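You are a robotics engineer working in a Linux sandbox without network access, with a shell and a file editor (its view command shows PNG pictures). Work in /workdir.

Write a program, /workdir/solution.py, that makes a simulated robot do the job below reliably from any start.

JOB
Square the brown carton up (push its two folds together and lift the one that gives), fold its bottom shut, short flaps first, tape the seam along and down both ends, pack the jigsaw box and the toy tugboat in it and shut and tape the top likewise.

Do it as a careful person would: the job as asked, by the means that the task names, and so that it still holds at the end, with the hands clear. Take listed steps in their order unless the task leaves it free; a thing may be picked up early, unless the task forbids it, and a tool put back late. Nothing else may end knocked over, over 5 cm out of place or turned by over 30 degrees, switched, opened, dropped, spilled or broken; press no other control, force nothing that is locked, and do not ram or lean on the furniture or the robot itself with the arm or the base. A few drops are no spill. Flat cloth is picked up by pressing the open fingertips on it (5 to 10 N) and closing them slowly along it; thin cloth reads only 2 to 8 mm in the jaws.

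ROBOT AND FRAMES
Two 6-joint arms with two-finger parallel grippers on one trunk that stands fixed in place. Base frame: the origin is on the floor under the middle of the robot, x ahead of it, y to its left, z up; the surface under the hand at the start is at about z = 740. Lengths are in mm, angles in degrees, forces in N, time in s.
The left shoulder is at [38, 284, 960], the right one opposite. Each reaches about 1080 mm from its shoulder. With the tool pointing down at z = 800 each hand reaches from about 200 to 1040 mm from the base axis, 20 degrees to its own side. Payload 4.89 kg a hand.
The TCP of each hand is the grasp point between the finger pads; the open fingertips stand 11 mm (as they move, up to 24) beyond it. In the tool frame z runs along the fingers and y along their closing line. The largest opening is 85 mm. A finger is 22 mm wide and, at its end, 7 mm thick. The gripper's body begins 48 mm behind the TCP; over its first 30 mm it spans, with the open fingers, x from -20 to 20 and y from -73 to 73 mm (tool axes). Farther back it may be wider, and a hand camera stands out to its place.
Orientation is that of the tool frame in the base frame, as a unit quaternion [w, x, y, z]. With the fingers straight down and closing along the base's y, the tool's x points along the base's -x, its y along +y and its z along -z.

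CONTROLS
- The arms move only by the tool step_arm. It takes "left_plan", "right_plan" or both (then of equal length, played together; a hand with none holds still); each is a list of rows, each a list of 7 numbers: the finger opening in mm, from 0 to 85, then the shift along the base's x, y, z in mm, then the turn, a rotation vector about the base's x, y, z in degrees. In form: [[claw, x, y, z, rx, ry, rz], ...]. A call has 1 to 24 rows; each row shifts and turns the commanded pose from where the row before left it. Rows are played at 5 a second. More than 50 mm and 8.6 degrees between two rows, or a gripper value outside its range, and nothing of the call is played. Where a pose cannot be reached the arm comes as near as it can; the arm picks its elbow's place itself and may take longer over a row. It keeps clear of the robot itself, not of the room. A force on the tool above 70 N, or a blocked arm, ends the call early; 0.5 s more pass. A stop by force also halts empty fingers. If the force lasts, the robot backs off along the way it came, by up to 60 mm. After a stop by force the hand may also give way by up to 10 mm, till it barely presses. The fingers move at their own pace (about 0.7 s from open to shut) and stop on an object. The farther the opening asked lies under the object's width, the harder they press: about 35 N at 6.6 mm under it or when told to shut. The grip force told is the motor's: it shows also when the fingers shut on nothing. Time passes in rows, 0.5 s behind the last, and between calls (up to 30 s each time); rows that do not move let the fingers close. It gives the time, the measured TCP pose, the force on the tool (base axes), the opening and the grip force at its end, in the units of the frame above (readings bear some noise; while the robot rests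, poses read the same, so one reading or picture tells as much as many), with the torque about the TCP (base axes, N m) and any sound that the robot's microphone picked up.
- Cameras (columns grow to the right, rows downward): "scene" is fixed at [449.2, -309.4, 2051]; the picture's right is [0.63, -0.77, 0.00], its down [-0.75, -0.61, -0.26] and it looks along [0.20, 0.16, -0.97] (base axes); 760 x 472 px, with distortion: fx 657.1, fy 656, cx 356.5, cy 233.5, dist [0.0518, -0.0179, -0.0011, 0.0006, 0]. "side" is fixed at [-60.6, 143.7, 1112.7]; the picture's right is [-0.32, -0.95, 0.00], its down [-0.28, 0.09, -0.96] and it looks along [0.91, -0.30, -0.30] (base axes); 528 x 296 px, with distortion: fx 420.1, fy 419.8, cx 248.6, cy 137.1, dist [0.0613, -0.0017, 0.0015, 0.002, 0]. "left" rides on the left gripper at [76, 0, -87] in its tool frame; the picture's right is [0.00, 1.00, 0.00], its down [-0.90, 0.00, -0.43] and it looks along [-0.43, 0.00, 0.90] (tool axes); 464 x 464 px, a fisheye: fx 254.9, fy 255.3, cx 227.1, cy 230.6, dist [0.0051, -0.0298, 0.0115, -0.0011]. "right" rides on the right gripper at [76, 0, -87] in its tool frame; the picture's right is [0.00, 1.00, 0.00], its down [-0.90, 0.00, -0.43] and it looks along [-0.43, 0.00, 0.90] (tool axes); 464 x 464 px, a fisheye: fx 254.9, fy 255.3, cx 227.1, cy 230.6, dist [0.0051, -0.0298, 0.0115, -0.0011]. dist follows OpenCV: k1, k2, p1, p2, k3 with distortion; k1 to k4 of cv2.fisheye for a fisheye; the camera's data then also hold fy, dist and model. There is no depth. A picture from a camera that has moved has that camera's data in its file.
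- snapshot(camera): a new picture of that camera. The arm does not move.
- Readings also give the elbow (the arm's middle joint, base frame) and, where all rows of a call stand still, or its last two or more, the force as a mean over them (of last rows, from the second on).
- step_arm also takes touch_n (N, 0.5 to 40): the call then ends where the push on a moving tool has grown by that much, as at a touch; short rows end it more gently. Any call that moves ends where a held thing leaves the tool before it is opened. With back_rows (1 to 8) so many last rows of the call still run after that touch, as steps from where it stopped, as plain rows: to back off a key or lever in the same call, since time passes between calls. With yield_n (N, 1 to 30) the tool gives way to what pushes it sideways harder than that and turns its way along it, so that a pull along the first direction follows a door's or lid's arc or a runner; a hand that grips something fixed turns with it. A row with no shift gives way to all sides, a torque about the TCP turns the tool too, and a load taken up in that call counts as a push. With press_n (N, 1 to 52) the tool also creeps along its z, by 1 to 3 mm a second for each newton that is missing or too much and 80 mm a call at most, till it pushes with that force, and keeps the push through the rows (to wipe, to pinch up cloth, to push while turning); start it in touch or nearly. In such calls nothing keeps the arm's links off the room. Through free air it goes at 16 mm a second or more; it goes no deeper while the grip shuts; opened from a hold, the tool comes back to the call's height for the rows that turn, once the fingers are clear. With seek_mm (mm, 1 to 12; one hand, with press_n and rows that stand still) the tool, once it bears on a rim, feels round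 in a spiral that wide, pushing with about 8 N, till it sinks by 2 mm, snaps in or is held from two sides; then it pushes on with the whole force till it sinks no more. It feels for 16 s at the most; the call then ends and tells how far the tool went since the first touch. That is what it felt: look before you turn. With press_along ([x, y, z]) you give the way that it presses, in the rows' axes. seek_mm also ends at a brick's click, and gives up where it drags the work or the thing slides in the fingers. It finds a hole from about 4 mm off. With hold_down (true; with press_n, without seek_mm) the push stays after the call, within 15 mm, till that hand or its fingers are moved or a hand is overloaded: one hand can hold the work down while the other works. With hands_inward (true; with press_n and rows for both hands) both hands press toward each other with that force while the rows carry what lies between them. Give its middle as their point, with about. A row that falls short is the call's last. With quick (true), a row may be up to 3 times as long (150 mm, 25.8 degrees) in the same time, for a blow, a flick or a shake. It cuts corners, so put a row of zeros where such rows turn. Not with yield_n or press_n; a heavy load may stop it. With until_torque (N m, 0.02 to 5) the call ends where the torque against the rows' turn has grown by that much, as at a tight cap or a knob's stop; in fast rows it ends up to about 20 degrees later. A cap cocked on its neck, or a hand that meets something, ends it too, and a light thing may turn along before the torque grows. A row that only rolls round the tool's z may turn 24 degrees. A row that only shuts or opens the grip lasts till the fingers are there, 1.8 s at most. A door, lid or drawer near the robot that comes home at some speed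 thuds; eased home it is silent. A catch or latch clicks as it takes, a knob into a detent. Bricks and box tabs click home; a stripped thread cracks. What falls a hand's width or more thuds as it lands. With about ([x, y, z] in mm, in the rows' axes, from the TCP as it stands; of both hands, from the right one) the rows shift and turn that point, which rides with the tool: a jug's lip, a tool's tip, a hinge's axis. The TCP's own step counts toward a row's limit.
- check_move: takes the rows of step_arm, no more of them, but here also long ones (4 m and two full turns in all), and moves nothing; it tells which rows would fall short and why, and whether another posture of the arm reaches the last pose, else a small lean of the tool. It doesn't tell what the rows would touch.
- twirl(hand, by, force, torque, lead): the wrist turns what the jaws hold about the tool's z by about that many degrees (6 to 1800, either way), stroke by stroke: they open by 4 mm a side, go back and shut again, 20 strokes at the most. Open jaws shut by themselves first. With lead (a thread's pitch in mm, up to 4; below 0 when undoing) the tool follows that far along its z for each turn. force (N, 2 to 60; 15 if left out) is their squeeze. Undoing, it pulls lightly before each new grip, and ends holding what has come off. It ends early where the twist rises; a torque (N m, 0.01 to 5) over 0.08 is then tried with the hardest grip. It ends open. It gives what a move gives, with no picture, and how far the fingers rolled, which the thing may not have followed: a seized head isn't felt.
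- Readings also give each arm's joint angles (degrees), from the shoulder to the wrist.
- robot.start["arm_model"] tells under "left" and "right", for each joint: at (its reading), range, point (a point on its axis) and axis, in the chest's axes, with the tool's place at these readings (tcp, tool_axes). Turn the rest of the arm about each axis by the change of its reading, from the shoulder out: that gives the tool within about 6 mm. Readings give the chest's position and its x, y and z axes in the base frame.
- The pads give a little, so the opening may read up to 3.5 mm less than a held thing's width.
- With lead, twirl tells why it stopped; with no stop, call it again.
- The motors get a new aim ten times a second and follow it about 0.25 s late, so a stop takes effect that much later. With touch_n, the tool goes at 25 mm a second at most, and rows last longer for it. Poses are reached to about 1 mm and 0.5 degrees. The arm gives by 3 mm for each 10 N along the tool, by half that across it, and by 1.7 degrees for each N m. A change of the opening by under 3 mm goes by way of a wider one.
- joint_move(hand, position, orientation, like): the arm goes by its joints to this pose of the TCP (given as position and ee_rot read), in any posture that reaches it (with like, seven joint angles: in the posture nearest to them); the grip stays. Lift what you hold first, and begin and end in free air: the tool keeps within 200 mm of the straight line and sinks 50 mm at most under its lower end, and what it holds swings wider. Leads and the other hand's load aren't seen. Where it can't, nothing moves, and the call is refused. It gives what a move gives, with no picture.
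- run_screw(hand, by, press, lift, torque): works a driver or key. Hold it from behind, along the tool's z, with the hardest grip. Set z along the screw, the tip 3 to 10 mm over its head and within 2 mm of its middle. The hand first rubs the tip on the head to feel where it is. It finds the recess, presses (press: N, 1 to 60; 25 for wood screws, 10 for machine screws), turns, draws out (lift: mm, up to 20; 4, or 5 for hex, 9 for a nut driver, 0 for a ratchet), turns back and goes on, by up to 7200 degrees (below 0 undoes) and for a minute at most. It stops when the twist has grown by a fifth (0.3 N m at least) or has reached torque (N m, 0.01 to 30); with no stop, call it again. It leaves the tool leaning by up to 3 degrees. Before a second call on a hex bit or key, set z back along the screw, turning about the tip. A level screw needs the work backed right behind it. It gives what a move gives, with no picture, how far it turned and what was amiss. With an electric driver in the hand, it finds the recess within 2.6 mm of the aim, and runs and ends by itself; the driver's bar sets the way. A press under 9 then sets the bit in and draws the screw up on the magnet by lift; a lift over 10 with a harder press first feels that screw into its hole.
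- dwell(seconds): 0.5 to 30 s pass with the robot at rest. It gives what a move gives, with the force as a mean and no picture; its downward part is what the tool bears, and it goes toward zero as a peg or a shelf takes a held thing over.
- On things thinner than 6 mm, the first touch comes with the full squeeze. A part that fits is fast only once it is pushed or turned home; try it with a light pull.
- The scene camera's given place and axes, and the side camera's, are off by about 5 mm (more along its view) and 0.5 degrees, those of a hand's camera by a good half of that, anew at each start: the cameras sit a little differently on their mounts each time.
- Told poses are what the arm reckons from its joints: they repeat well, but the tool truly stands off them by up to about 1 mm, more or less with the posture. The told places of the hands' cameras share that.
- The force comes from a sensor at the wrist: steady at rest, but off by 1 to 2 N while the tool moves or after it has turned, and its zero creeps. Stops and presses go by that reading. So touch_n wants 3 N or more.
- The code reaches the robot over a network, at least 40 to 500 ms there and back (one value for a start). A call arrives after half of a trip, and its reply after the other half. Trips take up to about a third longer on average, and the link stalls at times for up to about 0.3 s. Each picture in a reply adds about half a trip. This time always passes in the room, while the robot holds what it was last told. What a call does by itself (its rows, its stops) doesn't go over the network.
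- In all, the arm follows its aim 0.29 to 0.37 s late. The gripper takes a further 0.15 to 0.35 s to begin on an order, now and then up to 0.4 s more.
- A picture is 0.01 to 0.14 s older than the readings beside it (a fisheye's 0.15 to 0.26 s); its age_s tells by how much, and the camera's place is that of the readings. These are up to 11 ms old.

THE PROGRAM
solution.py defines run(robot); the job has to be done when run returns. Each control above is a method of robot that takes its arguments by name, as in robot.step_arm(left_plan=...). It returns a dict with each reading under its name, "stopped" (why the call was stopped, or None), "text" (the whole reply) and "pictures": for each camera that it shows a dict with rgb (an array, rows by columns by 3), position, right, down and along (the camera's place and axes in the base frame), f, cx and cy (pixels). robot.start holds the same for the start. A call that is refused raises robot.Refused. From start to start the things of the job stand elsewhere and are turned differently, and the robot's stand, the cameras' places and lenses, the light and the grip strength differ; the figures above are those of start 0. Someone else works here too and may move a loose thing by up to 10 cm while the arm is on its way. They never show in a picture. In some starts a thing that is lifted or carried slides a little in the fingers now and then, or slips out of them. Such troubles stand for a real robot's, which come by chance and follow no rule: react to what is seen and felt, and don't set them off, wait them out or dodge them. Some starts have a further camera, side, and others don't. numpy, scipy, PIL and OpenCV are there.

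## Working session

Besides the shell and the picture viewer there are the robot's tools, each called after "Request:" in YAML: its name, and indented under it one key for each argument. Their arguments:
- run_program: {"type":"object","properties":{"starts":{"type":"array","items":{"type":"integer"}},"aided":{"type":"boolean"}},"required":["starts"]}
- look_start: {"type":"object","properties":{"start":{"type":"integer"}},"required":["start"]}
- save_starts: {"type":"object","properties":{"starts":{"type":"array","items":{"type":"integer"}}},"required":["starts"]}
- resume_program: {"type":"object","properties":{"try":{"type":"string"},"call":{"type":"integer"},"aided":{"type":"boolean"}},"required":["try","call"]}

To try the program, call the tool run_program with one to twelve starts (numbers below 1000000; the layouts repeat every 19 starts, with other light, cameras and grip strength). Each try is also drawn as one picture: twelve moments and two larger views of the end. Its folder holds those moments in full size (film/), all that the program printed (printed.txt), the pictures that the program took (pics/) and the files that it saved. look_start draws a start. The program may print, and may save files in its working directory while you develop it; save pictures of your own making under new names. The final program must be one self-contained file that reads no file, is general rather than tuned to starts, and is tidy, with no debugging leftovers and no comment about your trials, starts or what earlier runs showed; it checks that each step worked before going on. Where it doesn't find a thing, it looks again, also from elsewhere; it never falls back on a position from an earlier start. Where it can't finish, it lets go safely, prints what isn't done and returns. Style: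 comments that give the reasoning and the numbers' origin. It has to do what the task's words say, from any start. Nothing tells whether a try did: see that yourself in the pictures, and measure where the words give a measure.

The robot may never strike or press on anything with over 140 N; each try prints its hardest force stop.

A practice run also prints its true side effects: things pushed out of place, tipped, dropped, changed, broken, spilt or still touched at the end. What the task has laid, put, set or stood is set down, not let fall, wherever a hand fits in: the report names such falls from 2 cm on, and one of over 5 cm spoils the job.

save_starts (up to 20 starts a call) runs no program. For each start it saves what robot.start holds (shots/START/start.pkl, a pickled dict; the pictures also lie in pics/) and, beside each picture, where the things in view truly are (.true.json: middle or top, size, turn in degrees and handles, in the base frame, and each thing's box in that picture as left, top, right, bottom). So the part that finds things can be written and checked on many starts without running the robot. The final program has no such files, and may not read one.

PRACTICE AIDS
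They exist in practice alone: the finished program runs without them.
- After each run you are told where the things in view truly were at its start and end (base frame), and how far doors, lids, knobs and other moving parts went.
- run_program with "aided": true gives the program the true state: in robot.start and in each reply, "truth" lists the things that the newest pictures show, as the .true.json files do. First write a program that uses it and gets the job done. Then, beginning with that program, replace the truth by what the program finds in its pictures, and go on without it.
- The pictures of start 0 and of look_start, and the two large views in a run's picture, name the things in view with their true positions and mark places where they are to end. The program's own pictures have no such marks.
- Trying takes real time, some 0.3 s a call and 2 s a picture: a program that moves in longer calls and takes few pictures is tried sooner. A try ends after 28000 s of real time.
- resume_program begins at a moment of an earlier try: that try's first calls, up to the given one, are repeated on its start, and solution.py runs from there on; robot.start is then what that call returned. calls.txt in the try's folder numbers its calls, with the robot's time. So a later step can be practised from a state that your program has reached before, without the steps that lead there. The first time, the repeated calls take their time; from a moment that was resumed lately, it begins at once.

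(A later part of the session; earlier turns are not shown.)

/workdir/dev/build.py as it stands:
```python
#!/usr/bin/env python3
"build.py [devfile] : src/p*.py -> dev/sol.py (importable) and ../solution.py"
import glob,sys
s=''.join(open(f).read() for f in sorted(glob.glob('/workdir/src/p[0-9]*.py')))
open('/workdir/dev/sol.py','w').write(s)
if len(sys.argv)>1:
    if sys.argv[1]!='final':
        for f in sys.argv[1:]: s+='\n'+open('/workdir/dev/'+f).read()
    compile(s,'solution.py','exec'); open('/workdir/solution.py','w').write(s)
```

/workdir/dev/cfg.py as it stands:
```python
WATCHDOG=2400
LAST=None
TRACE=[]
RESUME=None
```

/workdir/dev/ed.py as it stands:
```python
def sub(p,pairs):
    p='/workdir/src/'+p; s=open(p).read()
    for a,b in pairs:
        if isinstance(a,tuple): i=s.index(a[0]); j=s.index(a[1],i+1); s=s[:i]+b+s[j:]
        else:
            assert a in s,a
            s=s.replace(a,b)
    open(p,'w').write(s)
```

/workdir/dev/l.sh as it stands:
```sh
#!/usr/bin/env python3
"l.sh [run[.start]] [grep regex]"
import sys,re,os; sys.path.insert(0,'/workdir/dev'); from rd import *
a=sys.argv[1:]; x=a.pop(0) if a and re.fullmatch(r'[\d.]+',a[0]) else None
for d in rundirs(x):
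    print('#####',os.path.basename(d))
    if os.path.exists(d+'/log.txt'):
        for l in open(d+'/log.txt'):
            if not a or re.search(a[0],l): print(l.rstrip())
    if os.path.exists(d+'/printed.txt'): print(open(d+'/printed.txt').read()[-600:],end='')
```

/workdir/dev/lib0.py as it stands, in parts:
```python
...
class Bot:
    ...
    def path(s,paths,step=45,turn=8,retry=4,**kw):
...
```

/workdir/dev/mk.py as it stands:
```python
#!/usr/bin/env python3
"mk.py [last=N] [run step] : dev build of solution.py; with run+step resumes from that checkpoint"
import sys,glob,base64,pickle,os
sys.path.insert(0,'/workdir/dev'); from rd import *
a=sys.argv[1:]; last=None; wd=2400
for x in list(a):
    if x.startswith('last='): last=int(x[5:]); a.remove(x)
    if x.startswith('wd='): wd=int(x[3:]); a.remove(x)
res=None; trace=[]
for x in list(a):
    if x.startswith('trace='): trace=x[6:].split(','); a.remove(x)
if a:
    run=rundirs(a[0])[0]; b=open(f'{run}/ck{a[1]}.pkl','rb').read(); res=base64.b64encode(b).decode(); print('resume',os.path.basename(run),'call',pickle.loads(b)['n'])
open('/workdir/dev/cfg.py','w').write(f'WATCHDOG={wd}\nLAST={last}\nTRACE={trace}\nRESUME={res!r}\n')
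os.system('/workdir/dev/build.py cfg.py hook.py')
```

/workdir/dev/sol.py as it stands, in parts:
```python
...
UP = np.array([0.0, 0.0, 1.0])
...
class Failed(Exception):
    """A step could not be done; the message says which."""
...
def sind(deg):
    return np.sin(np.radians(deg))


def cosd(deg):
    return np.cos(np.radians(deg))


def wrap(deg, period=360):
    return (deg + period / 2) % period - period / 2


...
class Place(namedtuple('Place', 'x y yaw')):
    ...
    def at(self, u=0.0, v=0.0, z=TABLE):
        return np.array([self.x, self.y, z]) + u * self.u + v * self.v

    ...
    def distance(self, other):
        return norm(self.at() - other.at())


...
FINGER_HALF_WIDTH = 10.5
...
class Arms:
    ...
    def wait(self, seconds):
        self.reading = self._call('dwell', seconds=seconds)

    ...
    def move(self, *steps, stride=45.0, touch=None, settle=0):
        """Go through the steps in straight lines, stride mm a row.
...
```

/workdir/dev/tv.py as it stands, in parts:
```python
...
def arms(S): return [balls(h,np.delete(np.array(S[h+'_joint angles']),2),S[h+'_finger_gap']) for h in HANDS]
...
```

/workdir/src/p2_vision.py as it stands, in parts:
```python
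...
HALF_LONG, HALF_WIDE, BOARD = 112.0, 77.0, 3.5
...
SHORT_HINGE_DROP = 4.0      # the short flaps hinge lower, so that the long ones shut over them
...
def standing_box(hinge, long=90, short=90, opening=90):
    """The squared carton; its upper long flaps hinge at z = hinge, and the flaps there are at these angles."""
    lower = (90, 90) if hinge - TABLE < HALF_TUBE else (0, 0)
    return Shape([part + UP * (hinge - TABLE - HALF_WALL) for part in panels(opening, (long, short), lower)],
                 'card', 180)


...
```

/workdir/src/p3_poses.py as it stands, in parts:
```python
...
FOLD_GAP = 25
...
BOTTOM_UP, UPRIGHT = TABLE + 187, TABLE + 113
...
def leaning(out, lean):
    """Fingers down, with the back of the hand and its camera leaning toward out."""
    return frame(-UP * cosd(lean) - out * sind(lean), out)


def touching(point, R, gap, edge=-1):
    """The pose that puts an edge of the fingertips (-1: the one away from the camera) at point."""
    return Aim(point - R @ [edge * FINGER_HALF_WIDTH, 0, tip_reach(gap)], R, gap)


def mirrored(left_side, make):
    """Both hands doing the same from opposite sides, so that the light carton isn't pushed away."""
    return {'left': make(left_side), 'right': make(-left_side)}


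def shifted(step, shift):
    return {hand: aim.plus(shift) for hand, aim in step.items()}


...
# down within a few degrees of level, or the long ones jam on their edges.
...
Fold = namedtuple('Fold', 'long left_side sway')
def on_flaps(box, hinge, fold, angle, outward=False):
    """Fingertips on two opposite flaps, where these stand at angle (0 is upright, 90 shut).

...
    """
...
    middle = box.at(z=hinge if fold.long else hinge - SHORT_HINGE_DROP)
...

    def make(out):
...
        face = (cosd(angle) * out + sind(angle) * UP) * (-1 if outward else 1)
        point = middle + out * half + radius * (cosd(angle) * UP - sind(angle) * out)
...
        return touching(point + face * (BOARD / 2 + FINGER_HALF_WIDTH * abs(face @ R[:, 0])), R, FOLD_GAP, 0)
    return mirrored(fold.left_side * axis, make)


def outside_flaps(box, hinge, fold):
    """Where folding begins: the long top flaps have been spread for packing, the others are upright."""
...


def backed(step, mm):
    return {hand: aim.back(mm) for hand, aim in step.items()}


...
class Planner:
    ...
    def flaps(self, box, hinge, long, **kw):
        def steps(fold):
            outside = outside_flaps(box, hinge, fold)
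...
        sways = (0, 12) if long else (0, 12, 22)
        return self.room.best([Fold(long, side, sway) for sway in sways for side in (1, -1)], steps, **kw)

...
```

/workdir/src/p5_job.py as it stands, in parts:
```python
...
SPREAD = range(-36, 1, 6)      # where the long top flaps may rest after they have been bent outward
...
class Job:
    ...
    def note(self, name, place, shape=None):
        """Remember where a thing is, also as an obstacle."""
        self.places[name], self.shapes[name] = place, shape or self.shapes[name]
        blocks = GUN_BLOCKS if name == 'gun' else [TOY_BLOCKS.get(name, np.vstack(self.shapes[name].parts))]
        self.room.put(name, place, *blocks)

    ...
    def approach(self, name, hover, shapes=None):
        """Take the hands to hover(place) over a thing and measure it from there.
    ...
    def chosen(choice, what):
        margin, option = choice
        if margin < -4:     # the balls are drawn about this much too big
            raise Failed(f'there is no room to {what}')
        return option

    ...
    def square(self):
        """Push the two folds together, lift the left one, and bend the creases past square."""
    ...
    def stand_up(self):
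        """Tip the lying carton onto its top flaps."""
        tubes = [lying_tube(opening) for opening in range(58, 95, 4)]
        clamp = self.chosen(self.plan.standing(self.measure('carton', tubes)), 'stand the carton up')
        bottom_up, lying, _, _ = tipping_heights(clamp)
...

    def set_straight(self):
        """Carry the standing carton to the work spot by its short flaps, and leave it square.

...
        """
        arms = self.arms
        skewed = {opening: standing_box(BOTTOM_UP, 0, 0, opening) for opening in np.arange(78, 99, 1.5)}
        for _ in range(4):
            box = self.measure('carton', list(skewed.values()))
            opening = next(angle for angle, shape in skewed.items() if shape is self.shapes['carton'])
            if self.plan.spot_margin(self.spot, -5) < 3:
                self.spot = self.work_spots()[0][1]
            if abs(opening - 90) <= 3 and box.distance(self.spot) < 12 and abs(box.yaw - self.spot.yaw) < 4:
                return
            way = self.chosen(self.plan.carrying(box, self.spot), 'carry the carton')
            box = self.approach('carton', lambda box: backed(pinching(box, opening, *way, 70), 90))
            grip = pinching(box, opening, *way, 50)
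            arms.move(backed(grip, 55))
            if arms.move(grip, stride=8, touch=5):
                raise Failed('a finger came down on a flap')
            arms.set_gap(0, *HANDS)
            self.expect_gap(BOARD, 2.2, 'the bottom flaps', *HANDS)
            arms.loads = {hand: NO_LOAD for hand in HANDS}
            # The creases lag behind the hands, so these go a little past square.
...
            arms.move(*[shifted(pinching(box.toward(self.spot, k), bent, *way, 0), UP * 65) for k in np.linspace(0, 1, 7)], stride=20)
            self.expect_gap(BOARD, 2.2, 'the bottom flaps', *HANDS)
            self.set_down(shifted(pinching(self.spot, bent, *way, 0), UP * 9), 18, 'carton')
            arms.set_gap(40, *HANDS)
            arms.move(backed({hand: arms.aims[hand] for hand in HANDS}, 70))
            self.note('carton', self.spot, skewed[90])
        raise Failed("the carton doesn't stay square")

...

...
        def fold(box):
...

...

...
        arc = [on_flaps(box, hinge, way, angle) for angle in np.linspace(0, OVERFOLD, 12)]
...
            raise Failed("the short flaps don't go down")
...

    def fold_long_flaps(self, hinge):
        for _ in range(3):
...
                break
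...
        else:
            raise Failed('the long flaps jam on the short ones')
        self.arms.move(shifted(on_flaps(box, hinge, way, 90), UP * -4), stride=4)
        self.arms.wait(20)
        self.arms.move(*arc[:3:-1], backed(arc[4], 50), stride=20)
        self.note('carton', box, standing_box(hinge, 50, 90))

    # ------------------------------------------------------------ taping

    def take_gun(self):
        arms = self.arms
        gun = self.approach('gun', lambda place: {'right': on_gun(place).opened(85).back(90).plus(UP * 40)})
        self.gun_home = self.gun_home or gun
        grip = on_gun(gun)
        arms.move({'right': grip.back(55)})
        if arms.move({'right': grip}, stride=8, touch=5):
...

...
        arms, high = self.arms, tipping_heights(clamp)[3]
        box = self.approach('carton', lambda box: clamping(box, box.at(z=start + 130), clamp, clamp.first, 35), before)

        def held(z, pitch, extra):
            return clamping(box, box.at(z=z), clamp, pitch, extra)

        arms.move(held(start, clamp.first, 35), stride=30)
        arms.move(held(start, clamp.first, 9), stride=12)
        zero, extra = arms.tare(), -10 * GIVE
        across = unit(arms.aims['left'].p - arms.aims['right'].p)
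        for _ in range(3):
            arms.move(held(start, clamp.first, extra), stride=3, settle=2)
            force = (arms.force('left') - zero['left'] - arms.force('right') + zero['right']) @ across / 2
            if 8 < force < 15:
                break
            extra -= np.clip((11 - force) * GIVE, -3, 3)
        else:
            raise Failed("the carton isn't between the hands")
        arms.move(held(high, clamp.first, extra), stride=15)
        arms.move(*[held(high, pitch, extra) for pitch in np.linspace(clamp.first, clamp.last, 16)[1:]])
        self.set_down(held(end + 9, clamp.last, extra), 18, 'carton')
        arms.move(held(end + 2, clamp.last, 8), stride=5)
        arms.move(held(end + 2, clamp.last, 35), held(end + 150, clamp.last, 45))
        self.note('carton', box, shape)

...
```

Request:
run_program:
  starts: [2,3]
  aided: true

```text
start 2: the program ran to its end; ended at 445 s after 141 calls; force stops 0; side effects: none; picture: runs/040_start2/film.png
truly, at the start (base frame, mm): brown carton middle [639.0, -128.0, 742.0], turned -29.0 degrees; jigsaw box middle [569.0, 128.0, 760.0], turned -85.0 degrees; brown carton inside top [615.0, -171.0, 818.0], turned -29.0 degrees; toy tugboat middle [438.0, 15.0, 763.0], turned 132.0 degrees; brown carton back bottom flap middle [724.0, -283.0, 751.0], turned to 0.0 degrees (shut 90.0, open 0.0); brown carton left top flap middle [651.0, -32.0, 748.0], turned to 0.0 degrees (shut 90.0, open 0.0); brown carton front bottom flap middle [593.0, -210.0, 742.0], turned to 0.0 degrees (shut 90.0, open 0.0); brown carton back wall middle [770.0, -200.0, 751.0], turned to 178.0 degrees (shut 90.0, open 0.0); brown carton front top flap middle [684.0, -46.0, 742.0], turned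 to 0.0 degrees (shut 90.0, open 0.0); brown carton left bottom flap middle [564.0, -190.0, 748.0], turned to 0.0 degrees (shut 90.0, open 0.0); brown carton left wall middle [608.0, -111.0, 748.0], turned to 2.0 degrees (shut 90.0, open 0.0); red tape gun middle [961.0, -420.0, 769.0], turned 59.0 degrees; brown carton back top flap middle [815.0, -118.0, 751.0], turned to 0.0 degrees (shut 90.0, open 0.0)
truly, at the end (base frame, mm): brown carton middle [677.0, -205.0, 871.0], turned 23.0 degrees; jigsaw box middle [569.0, 128.0, 760.0], turned -85.0 degrees; brown carton inside top [647.0, -134.0, 921.0], turned 23.0 degrees; toy tugboat middle [438.0, 15.0, 763.0], turned 132.0 degrees; brown carton left bottom flap middle [581.0, -163.0, 928.0], turned to 82.7 degrees (shut 90.0, open 0.0); brown carton back bottom flap middle [621.0, -62.0, 965.0], turned to 0.0 degrees (shut 90.0, open 0.0); brown carton front bottom flap middle [677.0, -205.0, 965.0], turned to 0.0 degrees (shut 90.0, open 0.0); brown carton right bottom flap middle [717.0, -103.0, 913.0], turned to 105.1 degrees (shut 90.0, open 0.0); brown carton left wall middle [546.0, -177.0, 871.0], turned to 88.2 degrees (shut 90.0, open 0.0); brown carton right wall middle [751.0, -89.0, 871.0], turned to 88.2 degrees (shut 90.0, open 0.0); brown carton back wall middle [621.0, -62.0, 871.0], turned to 91.8 degrees (shut 90.0, open 0.0); brown carton left top flap middle [546.0, -177.0, 782.0], turned to 0.0 degrees (shut 90.0, open 0.0); brown carton right top flap middle [752.0, -90.0, 782.0], turned to 0.0 degrees (shut 90.0, open 0.0); brown carton back top flap middle [621.0, -62.0, 778.0], turned to 0.2 degrees (shut 90.0, open 0.0); brown carton front top flap middle [676.0, -204.0, 778.0],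 turned to 0.7 degrees (shut 90.0, open 0.0); leaflet middle [986.0, 53.0, 873.0], turned -48.0 degrees
truly, parts that move: brown carton back bottom flap turns from 90 (shut) to 0 (open) degrees: 0 at the start, 0 to 0 on the way, 0 at the end; brown carton left top flap turns from 90 (shut) to 0 (open) degrees: 0 at the start, 0 to 0 on the way, 0 at the end; brown carton front bottom flap turns from 90 (shut) to 0 (open) degrees: 0 at the start, 0 to 0 on the way, 0 at the end; brown carton back wall turns from 90 (shut) to 0 (open) degrees: 178 at the start, 51.3 to 178 on the way, 91.8 at the end; brown carton front top flap turns from 90 (shut) to 0 (open) degrees: 0 at the start, 0 to 0.7 on the way, 0.7 at the end; brown carton left bottom flap turns from 90 (shut) to 0 (open) degrees: 0 at the start, -0.2 to 136.6 on the way, 82.7 at the end; brown carton left wall turns from 90 (shut) to 0 (open) degrees: 2 at the start, 2 to 128.7 on the way, 88.2 at the end; brown carton back top flap turns from 90 (shut) to 0 (open) degrees: 0 at the start, 0 to 0.7 on the way, 0.2 at the end
The carton is packed and taped.

start 3: the program ran to its end; ended at 359 s after 118 calls; force stops 0; side effects: none; picture: runs/040_start3/film.png
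truly, at the start (base frame, mm): brown carton middle [679.0, -103.0, 742.0], turned -66.0 degrees; jigsaw box middle [706.0, 149.0, 760.0], turned -93.0 degrees; brown carton inside top [634.0, -123.0, 818.0], turned -66.0 degrees; toy tugboat middle [484.0, 58.0, 763.0], turned 125.0 degrees; brown carton right bottom flap middle [672.0, -308.0, 744.0], turned to -0.0 degrees (shut 90.0, open 0.0); brown carton back bottom flap middle [654.0, -278.0, 751.0], turned to 0.0 degrees (shut 90.0, open 0.0); brown carton right wall middle [754.0, -272.0, 744.0], turned to 2.0 degrees (shut 90.0, open 0.0); brown carton back wall middle [740.0, -240.0, 751.0], turned to 178.0 degrees (shut 90.0, open 0.0); brown carton right top flap middle [836.0, -235.0, 744.0], turned to -0.0 degrees (shut 90.0, open 0.0); brown carton back top flap middle [826.0, -202.0, 751.0], turned to 0.0 degrees (shut 90.0, open 0.0); brown carton front bottom flap middle [593.0, -141.0, 742.0], turned to 0.0 degrees (shut 90.0, open 0.0); brown carton left bottom flap middle [583.0, -107.0, 748.0], turned to 0.0 degrees (shut 90.0, open 0.0); brown carton left top flap middle [747.0, -34.0, 748.0], turned to 0.0 degrees (shut 90.0, open 0.0); brown carton left wall middle [665.0, -70.0, 748.0], turned to 2.0 degrees (shut 90.0, open 0.0); brown carton front top flap middle [765.0, -65.0, 742.0], turned to 0.0 degrees (shut 90.0, open 0.0); leaflet middle [1036.0, 53.0, 873.0], turned -48.0 degrees
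truly, at the end (base frame, mm): brown carton middle [651.0, -213.0, 871.0], turned -20.0 degrees; jigsaw box middle [706.0, 149.0, 760.0], turned -93.0 degrees; brown carton inside top [677.0, -140.0, 921.0], turned -20.0 degrees; toy tugboat middle [484.0, 58.0, 763.0], turned 125.0 degrees; brown carton left bottom flap middle [609.0, -116.0, 925.0], turned to 87.3 degrees (shut 90.0, open 0.0); brown carton right bottom flap middle [748.0, -165.0, 921.0], turned to 94.0 degrees (shut 90.0, open 0.0); brown carton back bottom flap middle [705.0, -69.0, 965.0], turned to 0.0 degrees (shut 90.0, open 0.0); brown carton front bottom flap middle [651.0, -213.0, 965.0], turned to 0.0 degrees (shut 90.0, open 0.0); brown carton right wall middle [784.0, -178.0, 871.0], turned to 88.9 degrees (shut 90.0, open 0.0); brown carton left wall middle [573.0, -103.0, 871.0], turned to 88.9 degrees (shut 90.0, open 0.0); brown carton back wall middle [705.0, -69.0, 871.0], turned to 91.1 degrees (shut 90.0, open 0.0); brown carton right top flap middle [784.0, -178.0, 782.0], turned to -0.0 degrees (shut 90.0, open 0.0); brown carton left top flap middle [573.0, -103.0, 782.0], turned to 0.0 degrees (shut 90.0, open 0.0); brown carton back top flap middle [705.0, -69.0, 778.0], turned to 0.5 degrees (shut 90.0, open 0.0); brown carton front top flap middle [651.0, -212.0, 778.0], turned to 0.3 degrees (shut 90.0, open 0.0); leaflet middle [1036.0, 53.0, 873.0], turned -48.0 degrees
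truly, parts that move: brown carton right bottom flap turns from 90 (shut) to 0 (open) degrees: -0 at the start, -0.2 to 154.4 on the way, 94 at the end; brown carton back bottom flap turns from 90 (shut) to 0 (open) degrees: 0 at the start, 0 to 0 on the way, 0 at the end; brown carton right wall turns from 90 (shut) to 0 (open) degrees: 2 at the start, 2 to 128.5 on the way, 88.9 at the end; brown carton back wall turns from 90 (shut) to 0 (open) degrees: 178 at the start, 51.5 to 178 on the way, 91.1 at the end; brown carton right top flap turns from 90 (shut) to 0 (open) degrees: -0 at the start, -0 to -0 on the way, -0 at the end; brown carton back top flap turns from 90 (shut) to 0 (open) degrees: 0 at the start, 0 to 0.5 on the way, 0.5 at the end; brown carton front bottom flap turns from 90 (shut) to 0 (open) degrees: 0 at the start, 0 to 0 on the way, 0 at the end; brown carton left bottom flap turns from 90 (shut) to 0 (open) degrees: 0 at the start, -0.2 to 143.9 on the way, 87.3 at the end
The carton is packed and taped.
```

```bash
cd /workdir/dev; ./l.sh | grep -v "^Not done"
```

```text
##### 040_start2
== 0 find the things call 0 t=0 real=0 C[639,-128,742] y-29 t0 W=2
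  calib {'left': '[1.6,1.3,-2.4,-0.0,0.1,-0.1]', 'right': '[3.4,1.4,-2.5,-0.1,0.1,0.5]'} err [0.7,1.1,-0.0]
== 1 square the carton up call 21 t=71 real=60 C[639,-128,742] y-29 t0 W=2
  check#26 carton True m0.98 s1.00 [705,-163,-29] err[0.8,1.2,-0.0] C[639,-128,742] y-29 t0 W=2
  spot [660,-128,20] landing [680,-127,-75]
   !35 stopped in row 13 (right hand): the held thing left the tool
== 2 stand it bottom up call 42 t=144 real=148 C[680,-131,742] y-75 t0 W=73
  check#48 carton True m0.99 s0.86 [687,-156,-75] err[1.1,-4.7,-0.3] C[680,-131,742] y-75 t0 W=73
  check#53 carton True m0.77 s0.60 [676,-144,-74] err[-9.4,7.5,0.7] C[680,-131,742] y-75 t0 W=73
== 3 set it straight call 63 t=204 real=213 C[601,-165,871] y-74 t90 W=90
  check#70 carton True m0.88 s0.76 [676,-142,-74] err[0.7,2.0,-0.3] C[601,-165,871] y-74 t90 W=90
  check#75 carton True m0.83 s0.62 [676,-143,-74] err[0.6,2.0,-0.2] C[601,-165,871] y-74 t90 W=90
  check#91 carton True m0.86 s0.85 [659,-127,19] err[-1.2,2.1,0.4] C[687,-201,871] y19 t90 W=91
  check#98 carton True m0.79 s0.41 [659,-127,19] err[-1.1,2.2,0.4] C[687,-201,871] y19 t90 W=91
  check#113 carton True m0.88 s0.82 [659,-126,22] err[-0.5,1.8,-0.3] C[684,-200,871] y22 t90 W=87
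== 4 fold the short bottom flaps call 113 t=374 real=394 C[684,-200,871] y22 t90 W=87
   way Fold(long=False, left_side=1, sway=22) 35
  check#119 carton True m0.81 s0.52 [659,-126,22] err[-0.2,1.5,-0.3] C[684,-200,871] y22 t90 W=87
   way Fold(long=False, left_side=1, sway=22) 34
     C[682,-201,872] y22 t90 Lb=3 W=86 Rb=5  [1,0,-1] [-2,-1,-1]
     C[689,-198,874] y22 t90 Lb=12 W=89 Rb=14  [4,2,0] [-4,-2,0]
     C[681,-202,873] y23 t90 Lb=34 W=89 Rb=17  [5,2,0] [-4,-2,0]
     C[671,-206,871] y23 t90 Lb=53 W=88 Rb=19  [5,2,3] [-3,-1,1]
     C[671,-206,871] y23 t90 Lb=63 W=88 Rb=36  [3,1,6] [-3,-1,2]
     C[671,-206,871] y23 t90 Lb=75 W=88 Rb=54  [1,-1,6] [-3,-1,3]
     C[671,-206,871] y23 t90 Lb=85 W=88 Rb=74  [-2,0,6] [-2,-1,3]
     C[671,-206,871] y23 t90 Lb=95 W=88 Rb=94  [0,1,5] [-2,-1,3]
     C[671,-206,871] y23 t90 Lb=104 W=89 Rb=108  [-3,-1,9] [0,-1,4]
     C[671,-207,871] y23 t90 Lb=114 W=88 Rb=134  [-2,-1,9] [1,1,2]
     C[672,-207,871] y23 t90 Lb=124 W=88 Rb=157  [-4,-2,5] [1,0,3]
     C[672,-207,871] y23 t90 Lb=136 W=88 Rb=172  [-4,-2,4] [2,1,2]
     C[673,-207,871] y23 t90 Lb=137 W=88 Rb=172  [-3,-2,3] [2,0,1]
     C[677,-205,871] y23 t90 Lb=129 W=88 Rb=153  [-2,0,0] [1,1,0]
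     C[677,-205,871] y23 t90 Lb=118 W=88 Rb=136  [-1,-1,0] [1,0,1]
     C[677,-205,871] y23 t90 Lb=108 W=88 Rb=119  [0,0,0] [-1,0,0]
     C[677,-205,871] y23 t90 Lb=98 W=88 Rb=105  [0,0,-1] [0,0,0]
     C[677,-205,871] y23 t90 Lb=87 W=88 Rb=105  [0,0,0] [-1,0,0]
     C[677,-205,871] y23 t90 Lb=83 W=88 Rb=105  [0,0,-1] [0,0,0]
== 99 end call 141 t=445 real=488 C[677,-205,871] y23 t90 Lb=83 W=88 Rb=105
The carton is packed and taped.
##### 040_start3
== 0 find the things call 0 t=0 real=0 C[679,-103,742] y-66 t0 W=2
  calib {'left': '[0.0,1.2,-3.5,0.0,0.1,0.1]', 'right': '[-3.4,1.9,2.8,-0.0,-0.1,0.2]'} err [3.3,-1.2,-0.1]
== 1 square the carton up call 21 t=70 real=58 C[679,-103,742] y-66 t0 W=2
  check#25 carton True m0.97 s1.00 [713,-173,-66] err[3.5,-1.1,-0.2] C[679,-103,742] y-66 t0 W=2
  spot [680,-138,-20] landing [723,-144,-90]
== 2 stand it bottom up call 40 t=133 real=128 C[721,-148,742] y-90 t0 W=74
  check#47 carton True m0.98 s0.91 [723,-176,-90] err[1.6,-6.4,-0.3] C[721,-148,742] y-90 t0 W=74
  check#52 carton True m0.74 s0.65 [717,-163,-89] err[-4.4,6.2,1.0] C[721,-148,742] y-90 t0 W=74
== 3 set it straight call 62 t=193 real=190 C[721,-148,742] y-90 t0 W=89
  check#70 carton True m0.91 s0.88 [720,-162,-88] err[-1.2,-12.6,1.5] C[721,-148,742] y-90 t0 W=89
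  check#75 carton True m0.88 s0.78 [720,-162,-88] err[3.1,0.8,-0.3] C[640,-164,871] y-88 t90 W=89
  check#90 carton True m0.90 s0.93 [681,-139,-21] err[2.4,1.2,-0.5] C[654,-213,871] y-20 t90 W=91
== 4 fold the short bottom flaps call 90 t=288 real=281 C[654,-213,871] y-20 t90 W=91
   way Fold(long=False, left_side=-1, sway=0) 33
  check#96 carton True m0.99 s0.59 [681,-139,-21] err[2.5,1.0,-0.6] C[654,-213,871] y-20 t90 W=91
   way Fold(long=False, left_side=-1, sway=0) 33
     C[654,-213,871] y-20 t90 W=89  [-1,0,0] [1,0,-1]
     C[653,-213,873] y-20 t90 Lb=14 W=89 Rb=13  [-6,2,0] [5,-1,0]
     C[652,-213,872] y-20 t90 Lb=29 W=89 Rb=26  [-4,1,0] [5,-2,-1]
     C[650,-212,871] y-20 t90 Lb=44 W=89 Rb=36  [-4,2,2] [4,-2,1]
     C[650,-212,871] y-20 t90 Lb=57 W=89 Rb=52  [-4,1,2] [4,0,2]
     C[650,-212,871] y-20 t90 Lb=70 W=89 Rb=66  [-3,0,3] [4,-1,3]
     C[650,-212,871] y-20 t90 Lb=82 W=89 Rb=81  [-2,1,3] [2,-1,4]
     C[650,-212,871] y-20 t90 Lb=93 W=89 Rb=93  [-2,0,4] [3,-1,5]
     C[650,-212,871] y-20 t90 Lb=106 W=89 Rb=109  [-1,0,4] [2,-1,5]
     C[650,-212,871] y-20 t90 Lb=118 W=89 Rb=125  [0,1,4] [-1,0,5]
     C[650,-212,871] y-20 t90 Lb=130 W=89 Rb=139  [0,-1,4] [-1,1,5]
     C[650,-212,871] y-20 t90 Lb=144 W=89 Rb=154  [2,0,4] [-3,0,4]
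     C[650,-212,871] y-20 t90 Lb=144 W=89 Rb=154  [2,0,4] [-2,0,2]
     C[651,-212,871] y-20 t90 Lb=134 W=89 Rb=141  [1,0,1] [-2,1,0]
     C[651,-213,871] y-20 t90 Lb=122 W=89 Rb=127  [1,0,0] [-1,1,0]
     C[651,-213,871] y-20 t90 Lb=110 W=89 Rb=113  [1,1,0] [-1,0,0]
     C[651,-213,871] y-20 t90 Lb=96 W=89 Rb=99  [1,1,0] [0,0,-1]
     C[651,-213,871] y-20 t90 Lb=87 W=89 Rb=94  [0,1,0] [0,0,-1]
     C[651,-213,871] y-20 t90 Lb=87 W=89 Rb=94  [0,1,0] [0,0,0]
== 99 end call 118 t=359 real=372 C[651,-213,871] y-20 t90 Lb=87 W=89 Rb=94
The carton is packed and taped.
```

```bash
cd /workdir/dev
cat > /tmp/e.py <<'E'
import sys; sys.path.insert(0,'/workdir/dev')
from ed import sub
sub('p3_poses.py',[("OVERFOLD = 149","OVERFOLD = 154"),
(("    The hands lean apart so as not to meet;","def outside_flaps"),'''    The hands lean apart so as not to meet; sway leans both toward the robot, for more reach. The
    fingertips stroke down the flaps as they go, which holds the light carton down on the table.
    """
    axis, half, lean = (box.v, HALF_WIDE, 25) if fold.long else (box.u, HALF_LONG, 8)
    middle = box.at(z=hinge if fold.long else hinge - SHORT_HINGE_DROP)
    radius = np.interp(abs(angle), (0, 60, 100, 150), (62, 43, 43, 43) if fold.long else (64, 46, 46, 54))

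    def make(out):
        R = leaning(out, lean - fold.sway if out[0] > 0 else lean + fold.sway / 4)
        face = (cosd(angle) * out + sind(angle) * UP) * (-1 if outward else 1)
        point = middle + out * half + radius * (cosd(angle) * UP - sind(angle) * out)
        # The edge that touches the flap is to be equally high on both hands, however they lean.
        point += UP * R[2, 0] * FINGER_HALF_WIDTH * max(cosd(angle), 0) * (-1 if outward else 1)
        return touching(point + face * (BOARD / 2 + FINGER_HALF_WIDTH * abs(face @ R[:, 0])), R, FOLD_GAP, 0)
    return mirrored(fold.left_side * axis, make)


'''),
("return [backed(outside, 65), outside, on_flaps(box, hinge, fold, 90 if long else OVERFOLD)]",
 "return [backed(outside, 65), outside] + [on_flaps(box, hinge, fold, a) for a in ((90,) if long else (90, OVERFOLD))]"),
("return on_flaps(box, hinge, fold, -44 if fold.long and hinge == UPRIGHT else -22)","return on_flaps(box, hinge, fold, -44 if fold.long and hinge == UPRIGHT else -18)")])
sub('p5_job.py',[
("The flaps have 3 mm of play between the long walls, so they jam if these are 2.5 degrees askew.","The short flaps have little play between the long walls: they jam if these are 4 degrees askew."),
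("abs(opening - 90) < 2 and box.distance(self.spot) < 10 and abs(wrap(box.yaw - self.spot.yaw)) < 3","abs(opening - 90) <= 3 and box.distance(self.spot) < 12 and abs(box.yaw - self.spot.yaw) < 4"),
("""            # The creases lag behind the hands, so these go a little past square.
            bent = 90 + (90 - opening) / 2
""","""            # The creases lag behind the hands, so these go a little past square.
            bent = 90 + (90 - opening) / 4
"""),
("self.tip(clamp, lying, bottom_up, standing_box(BOTTOM_UP, 0, 0))","self.tip(clamp, lying, bottom_up, standing_box(BOTTOM_UP, 0, 0), tubes)"),
("def tip(self, clamp, start, end, shape):","def tip(self, clamp, start, end, shape, before=None):"),
("clamp, clamp.first, 35))\n\n        def held","clamp, clamp.first, 35), before)\n\n        def held"),
(("    def fold_short_flaps(","    # ------------------------------------------------------------ taping"),'''    def reach_flaps(self, hinge, long, short_angle):
        """Hover beside a pair of flaps; returns the carton's place and the way to fold them."""
        def fold(box):
            return self.chosen(self.plan.flaps(box, hinge, long), 'fold the flaps')

        shapes = [standing_box(hinge, angle, short_angle) for angle in ((0,) if hinge == BOTTOM_UP else SPREAD)]
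        box = self.approach('carton', lambda box: backed(outside_flaps(box, hinge, fold(box)), 65), shapes)
        return box, fold(box)

    def fold_short_flaps(self, hinge, again=False):
        """Push the short flaps far down into the carton and hold them there, so that they stay level."""
        box, way = self.reach_flaps(hinge, False, 85 if again else 0)
        arc = [on_flaps(box, hinge, way, angle) for angle in np.linspace(0, OVERFOLD, 12)]
        self.arms.move(shifted(arc[4], UP * 70) if again else outside_flaps(box, hinge, way), stride=25)
        if self.arms.move(*arc[4 * again:], stride=12, touch=32):
            raise Failed("the short flaps don't go down")
        self.arms.wait(28)
        self.arms.move(*arc[:4:-1], shifted(arc[5], UP * 100), stride=25)
        self.note('carton', box, standing_box(hinge, 0 if hinge == BOTTOM_UP else -18, 90))

    def fold_long_flaps(self, hinge):
        for _ in range(3):
            box, way = self.reach_flaps(hinge, True, 90)
            outside = outside_flaps(box, hinge, way)
            arc = [on_flaps(box, hinge, way, angle) for angle in (-12, 0, 15, 30, 45, 60, 75, 86)]
            self.arms.move(outside, stride=25)
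            if not self.arms.move(*arc, stride=12, touch=20):
                break
            # They have jammed on the edge of a short flap that has risen again.
            self.arms.move(outside, backed(outside, 65), stride=20)
            self.fold_short_flaps(hinge, again=True)
        else:
            raise Failed('the long flaps jam on the short ones')
        self.arms.move(shifted(on_flaps(box, hinge, way, 90), UP * -4), stride=4)
        self.arms.wait(20)
        self.arms.move(*arc[:3:-1], backed(arc[4], 50), stride=20)
        self.note('carton', box, standing_box(hinge, 50, 90))

'''),
])
E
python3 /tmp/e.py; ./mk.py wd=2400
```

```text
(no output)
```

Request:
run_program:
  starts: [2,3,6,9]
  aided: true

```text
start 2: the program ran to its end; ended at 493 s after 142 calls; force stops 0; side effects: toy carton back bottom is still touched; toy carton front bottom is still touched; tape gun is still touched; picture: runs/041_start2/film.png
truly, at the start (base frame, mm): brown carton middle [639.0, -128.0, 742.0], turned -29.0 degrees; jigsaw box middle [569.0, 128.0, 760.0], turned -85.0 degrees; brown carton inside top [615.0, -171.0, 818.0], turned -29.0 degrees; toy tugboat middle [438.0, 15.0, 763.0], turned 132.0 degrees; brown carton back bottom flap middle [724.0, -283.0, 751.0], turned to 0.0 degrees (shut 90.0, open 0.0); brown carton left top flap middle [651.0, -32.0, 748.0], turned to 0.0 degrees (shut 90.0, open 0.0); brown carton front bottom flap middle [593.0, -210.0, 742.0], turned to 0.0 degrees (shut 90.0, open 0.0); brown carton back wall middle [770.0, -200.0, 751.0], turned to 178.0 degrees (shut 90.0, open 0.0); brown carton front top flap middle [684.0, -46.0, 742.0], turned to 0.0 degrees (shut 90.0, open 0.0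); brown carton left bottom flap middle [564.0, -190.0, 748.0], turned to 0.0 degrees (shut 90.0, open 0.0); brown carton left wall middle [608.0, -111.0, 748.0], turned to 2.0 degrees (shut 90.0, open 0.0); red tape gun middle [961.0, -420.0, 769.0], turned 59.0 degrees; brown carton back top flap middle [815.0, -118.0, 751.0], turned to 0.0 degrees (shut 90.0, open 0.0)
truly, at the end (base frame, mm): brown carton middle [684.0, -164.0, 871.0], turned 21.0 degrees; jigsaw box middle [569.0, 128.0, 760.0], turned -85.0 degrees; brown carton inside top [657.0, -92.0, 921.0], turned 21.0 degrees; toy tugboat middle [438.0, 15.0, 763.0], turned 132.0 degrees; brown carton left bottom flap middle [590.0, -118.0, 920.0], turned to 94.7 degrees (shut 90.0, open 0.0); brown carton left wall middle [554.0, -130.0, 871.0], turned to 88.5 degrees (shut 90.0, open 0.0); red tape gun middle [721.0, -60.0, 1087.0], turned 29.0 degrees; brown carton front bottom flap middle [670.0, -128.0, 927.0], turned to 90.5 degrees (shut 90.0, open 0.0); brown carton back bottom flap middle [647.0, -54.0, 927.0], turned to 90.7 degrees (shut 90.0, open 0.0); brown carton back wall middle [633.0, -18.0, 871.0], turned to 91.5 degrees (shut 90.0, open 0.0); brown carton right bottom flap middle [728.0, -64.0, 917.0], turned to 99.4 degrees (shut 90.0, open 0.0); brown carton left top flap middle [554.0, -130.0, 781.0], turned to 0.0 degrees (shut 90.0, open 0.0); brown carton front top flap middle [683.0, -163.0, 778.0], turned to 1.2 degrees (shut 90.0, open 0.0); brown carton back top flap middle [633.0, -19.0, 778.0], turned to 0.9 degrees (shut 90.0, open 0.0); brown carton right wall middle [763.0, -52.0, 871.0], turned to 88.5 degrees (shut 90.0, open 0.0); brown carton right top flap middle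 [763.0, -52.0, 781.0], turned to -0.0 degrees (shut 90.0, open 0.0)
truly, parts that move: brown carton back bottom flap turns from 90 (shut) to 0 (open) degrees: 0 at the start, 0 to 90.7 on the way, 90.7 at the end; brown carton left top flap turns from 90 (shut) to 0 (open) degrees: 0 at the start, 0 to 0 on the way, 0 at the end; brown carton front bottom flap turns from 90 (shut) to 0 (open) degrees: 0 at the start, 0 to 90.5 on the way, 90.5 at the end; brown carton back wall turns from 90 (shut) to 0 (open) degrees: 178 at the start, 50.8 to 178 on the way, 91.5 at the end; brown carton front top flap turns from 90 (shut) to 0 (open) degrees: 0 at the start, 0 to 1.2 on the way, 1.2 at the end; brown carton left bottom flap turns from 90 (shut) to 0 (open) degrees: 0 at the start, 0 to 154 on the way, 94.7 at the end; brown carton left wall turns from 90 (shut) to 0 (open) degrees: 2 at the start, 2 to 129.2 on the way, 88.5 at the end; brown carton back top flap turns from 90 (shut) to 0 (open) degrees: 0 at the start, 0 to 2.5 on the way, 0.9 at the end
Trouble while trying to tape the bottom: the roller doesn't meet the flaps.
Not done: tape the bottom; turn the carton over; spread its top flaps; pack the jigsaw box; pack the toy tugboat; fold the short top flaps; fold the long top flaps; tape the top; take the hands away.

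start 3: the program ran to its end; ended at 1153 s after 354 calls; force stops 0; side effects: none; picture: runs/041_start3/film.png
truly, at the start (base frame, mm): brown carton middle [679.0, -103.0, 742.0], turned -66.0 degrees; jigsaw box middle [706.0, 149.0, 760.0], turned -93.0 degrees; brown carton inside top [634.0, -123.0, 818.0], turned -66.0 degrees; toy tugboat middle [484.0, 58.0, 763.0], turned 125.0 degrees; brown carton right bottom flap middle [672.0, -308.0, 744.0], turned to -0.0 degrees (shut 90.0, open 0.0); brown carton back bottom flap middle [654.0, -278.0, 751.0], turned to 0.0 degrees (shut 90.0, open 0.0); brown carton right wall middle [754.0, -272.0, 744.0], turned to 2.0 degrees (shut 90.0, open 0.0); brown carton back wall middle [740.0, -240.0, 751.0], turned to 178.0 degrees (shut 90.0, open 0.0); brown carton right top flap middle [836.0, -235.0, 744.0], turned to -0.0 degrees (shut 90.0, open 0.0); brown carton back top flap middle [826.0, -202.0, 751.0], turned to 0.0 degrees (shut 90.0, open 0.0); brown carton front bottom flap middle [593.0, -141.0, 742.0], turned to 0.0 degrees (shut 90.0, open 0.0); brown carton left bottom flap middle [583.0, -107.0, 748.0], turned to 0.0 degrees (shut 90.0, open 0.0); brown carton left top flap middle [747.0, -34.0, 748.0], turned to 0.0 degrees (shut 90.0, open 0.0); brown carton left wall middle [665.0, -70.0, 748.0], turned to 2.0 degrees (shut 90.0, open 0.0); brown carton front top flap middle [765.0, -65.0, 742.0], turned to 0.0 degrees (shut 90.0, open 0.0); leaflet middle [1036.0, 53.0, 873.0], turned -48.0 degrees
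truly, at the end (base frame, mm): brown carton middle [657.0, -128.0, 797.0], turned 162.0 degrees; jigsaw box middle [703.0, -64.0, 766.0], turned -107.0 degrees; brown carton inside top [681.0, -55.0, 748.0], turned 162.0 degrees; toy tugboat middle [637.0, -43.0, 770.0], turned 72.0 degrees
truly, parts that move: brown carton right bottom flap turns from 90 (shut) to 0 (open) degrees: -0 at the start, -1 to 155.6 on the way, 89.7 at the end; brown carton back bottom flap turns from 90 (shut) to 0 (open) degrees: 0 at the start, 0 to 90.5 on the way, 90 at the end; brown carton right wall turns from 90 (shut) to 0 (open) degrees: 2 at the start, 2 to 128.8 on the way, 88.2 at the end; brown carton back wall turns from 90 (shut) to 0 (open) degrees: 178 at the start, 51.2 to 178 on the way, 91.8 at the end; brown carton right top flap turns from 90 (shut) to 0 (open) degrees: -0 at the start, -1.3 to 153.4 on the way, 93.1 at the end; brown carton back top flap turns from 90 (shut) to 0 (open) degrees: 0 at the start, -75.5 to 90.5 on the way, 90.4 at the end; brown carton front bottom flap turns from 90 (shut) to 0 (open) degrees: 0 at the start, 0 to 90.5 on the way, 90 at the end; brown carton left bottom flap turns from 90 (shut) to 0 (open) degrees: 0 at the start, 0 to 155.9 on the way, 89.7 at the end
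The carton is packed and taped.

start 6: the program ran to its end; ended at 723 s after 231 calls; force stops 0; side effects: toy boat is still touched; picture: runs/041_start6/film.png
truly, at the start (base frame, mm): brown carton middle [616.0, -41.0, 742.0], turned -61.0 degrees; jigsaw box middle [607.0, 234.0, 760.0], turned -92.0 degrees; brown carton inside top [573.0, -65.0, 818.0], turned -61.0 degrees; toy tugboat middle [473.0, 194.0, 763.0], turned -154.0 degrees; brown carton back bottom flap middle [607.0, -218.0, 751.0], turned to 0.0 degrees (shut 90.0, open 0.0); brown carton right bottom flap middle [628.0, -247.0, 744.0], turned to -0.0 degrees (shut 90.0, open 0.0); brown carton back wall middle [689.0, -172.0, 751.0], turned to 178.0 degrees (shut 90.0, open 0.0); brown carton right wall middle [706.0, -203.0, 744.0], turned to 2.0 degrees (shut 90.0, open 0.0); brown carton front bottom flap middle [534.0, -87.0, 742.0], turned to 0.0 degrees (shut 90.0, open 0.0); brown carton back top flap middle [771.0, -126.0, 751.0], turned to 0.0 degrees (shut 90.0, open 0.0); brown carton right top flap middle [785.0, -159.0, 744.0], turned to -0.0 degrees (shut 90.0, open 0.0); brown carton left bottom flap middle [520.0, -54.0, 748.0], turned to 0.0 degrees (shut 90.0, open 0.0); brown carton left wall middle [599.0, -11.0, 748.0], turned to 2.0 degrees (shut 90.0, open 0.0); brown carton front top flap middle [698.0, 4.0, 742.0], turned to 0.0 degrees (shut 90.0, open 0.0); leaflet middle [936.0, 153.0, 873.0], turned -48.0 degrees; brown carton left top flap middle [677.0, 33.0, 748.0], turned to 0.0 degrees (shut 90.0, open 0.0)
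truly, at the end (base frame, mm): brown carton middle [585.0, -112.0, 797.0], turned 170.0 degrees; jigsaw box middle [617.0, -39.0, 766.0], turned -100.0 degrees; brown carton inside top [598.0, -37.0, 748.0], turned 170.0 degrees; toy tugboat middle [522.0, 155.0, 763.0], turned -150.0 degrees; brown carton back wall middle [609.0, 40.0, 797.0], turned to 91.0 degrees (shut 90.0, open 0.0); brown carton back top flap middle [612.0, 61.0, 884.0], turned to -35.6 degrees (shut 90.0, open 0.0); brown carton right wall middle [486.0, -17.0, 797.0], turned to 89.0 degrees (shut 90.0, open 0.0); brown carton right bottom flap middle [524.0, -23.0, 746.0], turned to 90.9 degrees (shut 90.0, open 0.0); brown carton back bottom flap middle [602.0, 2.0, 742.0], turned to 90.3 degrees (shut 90.0, open 0.0); brown carton right top flap middle [486.0, -17.0, 887.0], turned to 0.0 degrees (shut 90.0, open 0.0); brown carton front bottom flap middle [591.0, -75.0, 742.0], turned to 90.4 degrees (shut 90.0, open 0.0); brown carton left bottom flap middle [669.0, -50.0, 746.0], turned to 90.1 degrees (shut 90.0, open 0.0); brown carton left wall middle [707.0, -56.0, 797.0], turned to 89.0 degrees (shut 90.0, open 0.0); brown carton left top flap middle [707.0, -56.0, 887.0], turned to 0.0 degrees (shut 90.0, open 0.0); brown carton front top flap middle [581.0, -135.0, 884.0], turned to -36.3 degrees (shut 90.0, open 0.0); leaflet middle [936.0, 153.0, 873.0], turned -48.0 degrees
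truly, parts that move: brown carton back bottom flap turns from 90 (shut) to 0 (open) degrees: 0 at the start, 0 to 90.5 on the way, 90.3 at the end; brown carton right bottom flap turns from 90 (shut) to 0 (open) degrees: -0 at the start, -0 to 154.1 on the way, 90.9 at the end; brown carton back wall turns from 90 (shut) to 0 (open) degrees: 178 at the start, 51 to 178 on the way, 91 at the end; brown carton right wall turns from 90 (shut) to 0 (open) degrees: 2 at the start, 2 to 129 on the way, 89 at the end; brown carton front bottom flap turns from 90 (shut) to 0 (open) degrees: 0 at the start, 0 to 90.5 on the way, 90.4 at the end; brown carton back top flap turns from 90 (shut) to 0 (open) degrees: 0 at the start, -73.8 to 1.2 on the way, -35.6 at the end; brown carton right top flap turns from 90 (shut) to 0 (open) degrees: -0 at the start, -0 to -0 on the way, 0 at the end; brown carton left bottom flap turns from 90 (shut) to 0 (open) degrees: 0 at the start, -0.1 to 153.7 on the way, 90.1 at the end
Trouble while trying to pack the toy tugboat: a finger came down on the toy tugboat.
Not done: pack the toy tugboat; fold the short top flaps; fold the long top flaps; tape the top; take the hands away.

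start 9: the program ran to its end; ended at 1138 s after 349 calls; force stops 0; side effects: none; picture: runs/041_start9/film.png
truly, at the start (base frame, mm): brown carton middle [597.0, 40.0, 742.0], turned -61.0 degrees; jigsaw box middle [399.0, 195.0, 760.0], turned 5.0 degrees; brown carton inside top [553.0, 16.0, 818.0], turned -61.0 degrees; toy tugboat middle [388.0, 19.0, 763.0], turned -87.0 degrees; brown carton back bottom flap middle [587.0, -137.0, 751.0], turned to 0.0 degrees (shut 90.0, open 0.0); brown carton right bottom flap middle [607.0, -165.0, 744.0], turned to -0.0 degrees (shut 90.0, open 0.0); brown carton back wall middle [669.0, -91.0, 751.0], turned to 178.0 degrees (shut 90.0, open 0.0); brown carton right wall middle [686.0, -122.0, 744.0], turned to 2.0 degrees (shut 90.0, open 0.0); brown carton front bottom flap middle [514.0, -5.0, 742.0], turned to 0.0 degrees (shut 90.0, open 0.0); brown carton left bottom flap middle [501.0, 27.0, 748.0], turned to 0.0 degrees (shut 90.0, open 0.0); brown carton left top flap middle [658.0, 114.0, 748.0], turned to 0.0 degrees (shut 90.0, open 0.0); brown carton left wall middle [580.0, 71.0, 748.0], turned to 2.0 degrees (shut 90.0, open 0.0); brown carton back top flap middle [751.0, -46.0, 751.0], turned to 0.0 degrees (shut 90.0, open 0.0); brown carton right top flap middle [765.0, -78.0, 744.0], turned to -0.0 degrees (shut 90.0, open 0.0); brown carton front top flap middle [679.0, 86.0, 742.0], turned to 0.0 degrees (shut 90.0, open 0.0)
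truly, at the end (base frame, mm): brown carton middle [593.0, 14.0, 797.0], turned -179.0 degrees; jigsaw box middle [615.0, 91.0, 766.0], turned 93.0 degrees; brown carton inside top [592.0, 91.0, 748.0], turned -179.0 degrees; toy tugboat middle [548.0, 87.0, 770.0], turned 92.0 degrees; brown carton back top flap middle [589.0, 130.0, 853.0], turned to 90.6 degrees (shut 90.0, open 0.0); brown carton right top flap middle [517.0, 90.0, 846.0], turned to 95.2 degrees (shut 90.0, open 0.0); brown carton back wall middle [588.0, 168.0, 797.0], turned to 91.0 degrees (shut 90.0, open 0.0)
truly, parts that move: brown carton back bottom flap turns from 90 (shut) to 0 (open) degrees: 0 at the start, 0 to 90.6 on the way, 90 at the end; brown carton right bottom flap turns from 90 (shut) to 0 (open) degrees: -0 at the start, -0 to 155.8 on the way, 89.7 at the end; brown carton back wall turns from 90 (shut) to 0 (open) degrees: 178 at the start, 51 to 178 on the way, 91 at the end; brown carton right wall turns from 90 (shut) to 0 (open) degrees: 2 at the start, 2 to 129 on the way, 89 at the end; brown carton front bottom flap turns from 90 (shut) to 0 (open) degrees: 0 at the start, 0 to 90.5 on the way, 90 at the end; brown carton left bottom flap turns from 90 (shut) to 0 (open) degrees: 0 at the start, 0 to 155.3 on the way, 89.7 at the end; brown carton left top flap turns from 90 (shut) to 0 (open) degrees: 0 at the start, 0 to 157.3 on the way, 95.7 at the end; brown carton left wall turns from 90 (shut) to 0 (open) degrees: 2 at the start, 2 to 129 on the way, 89 at the end
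The carton is packed and taped.
```

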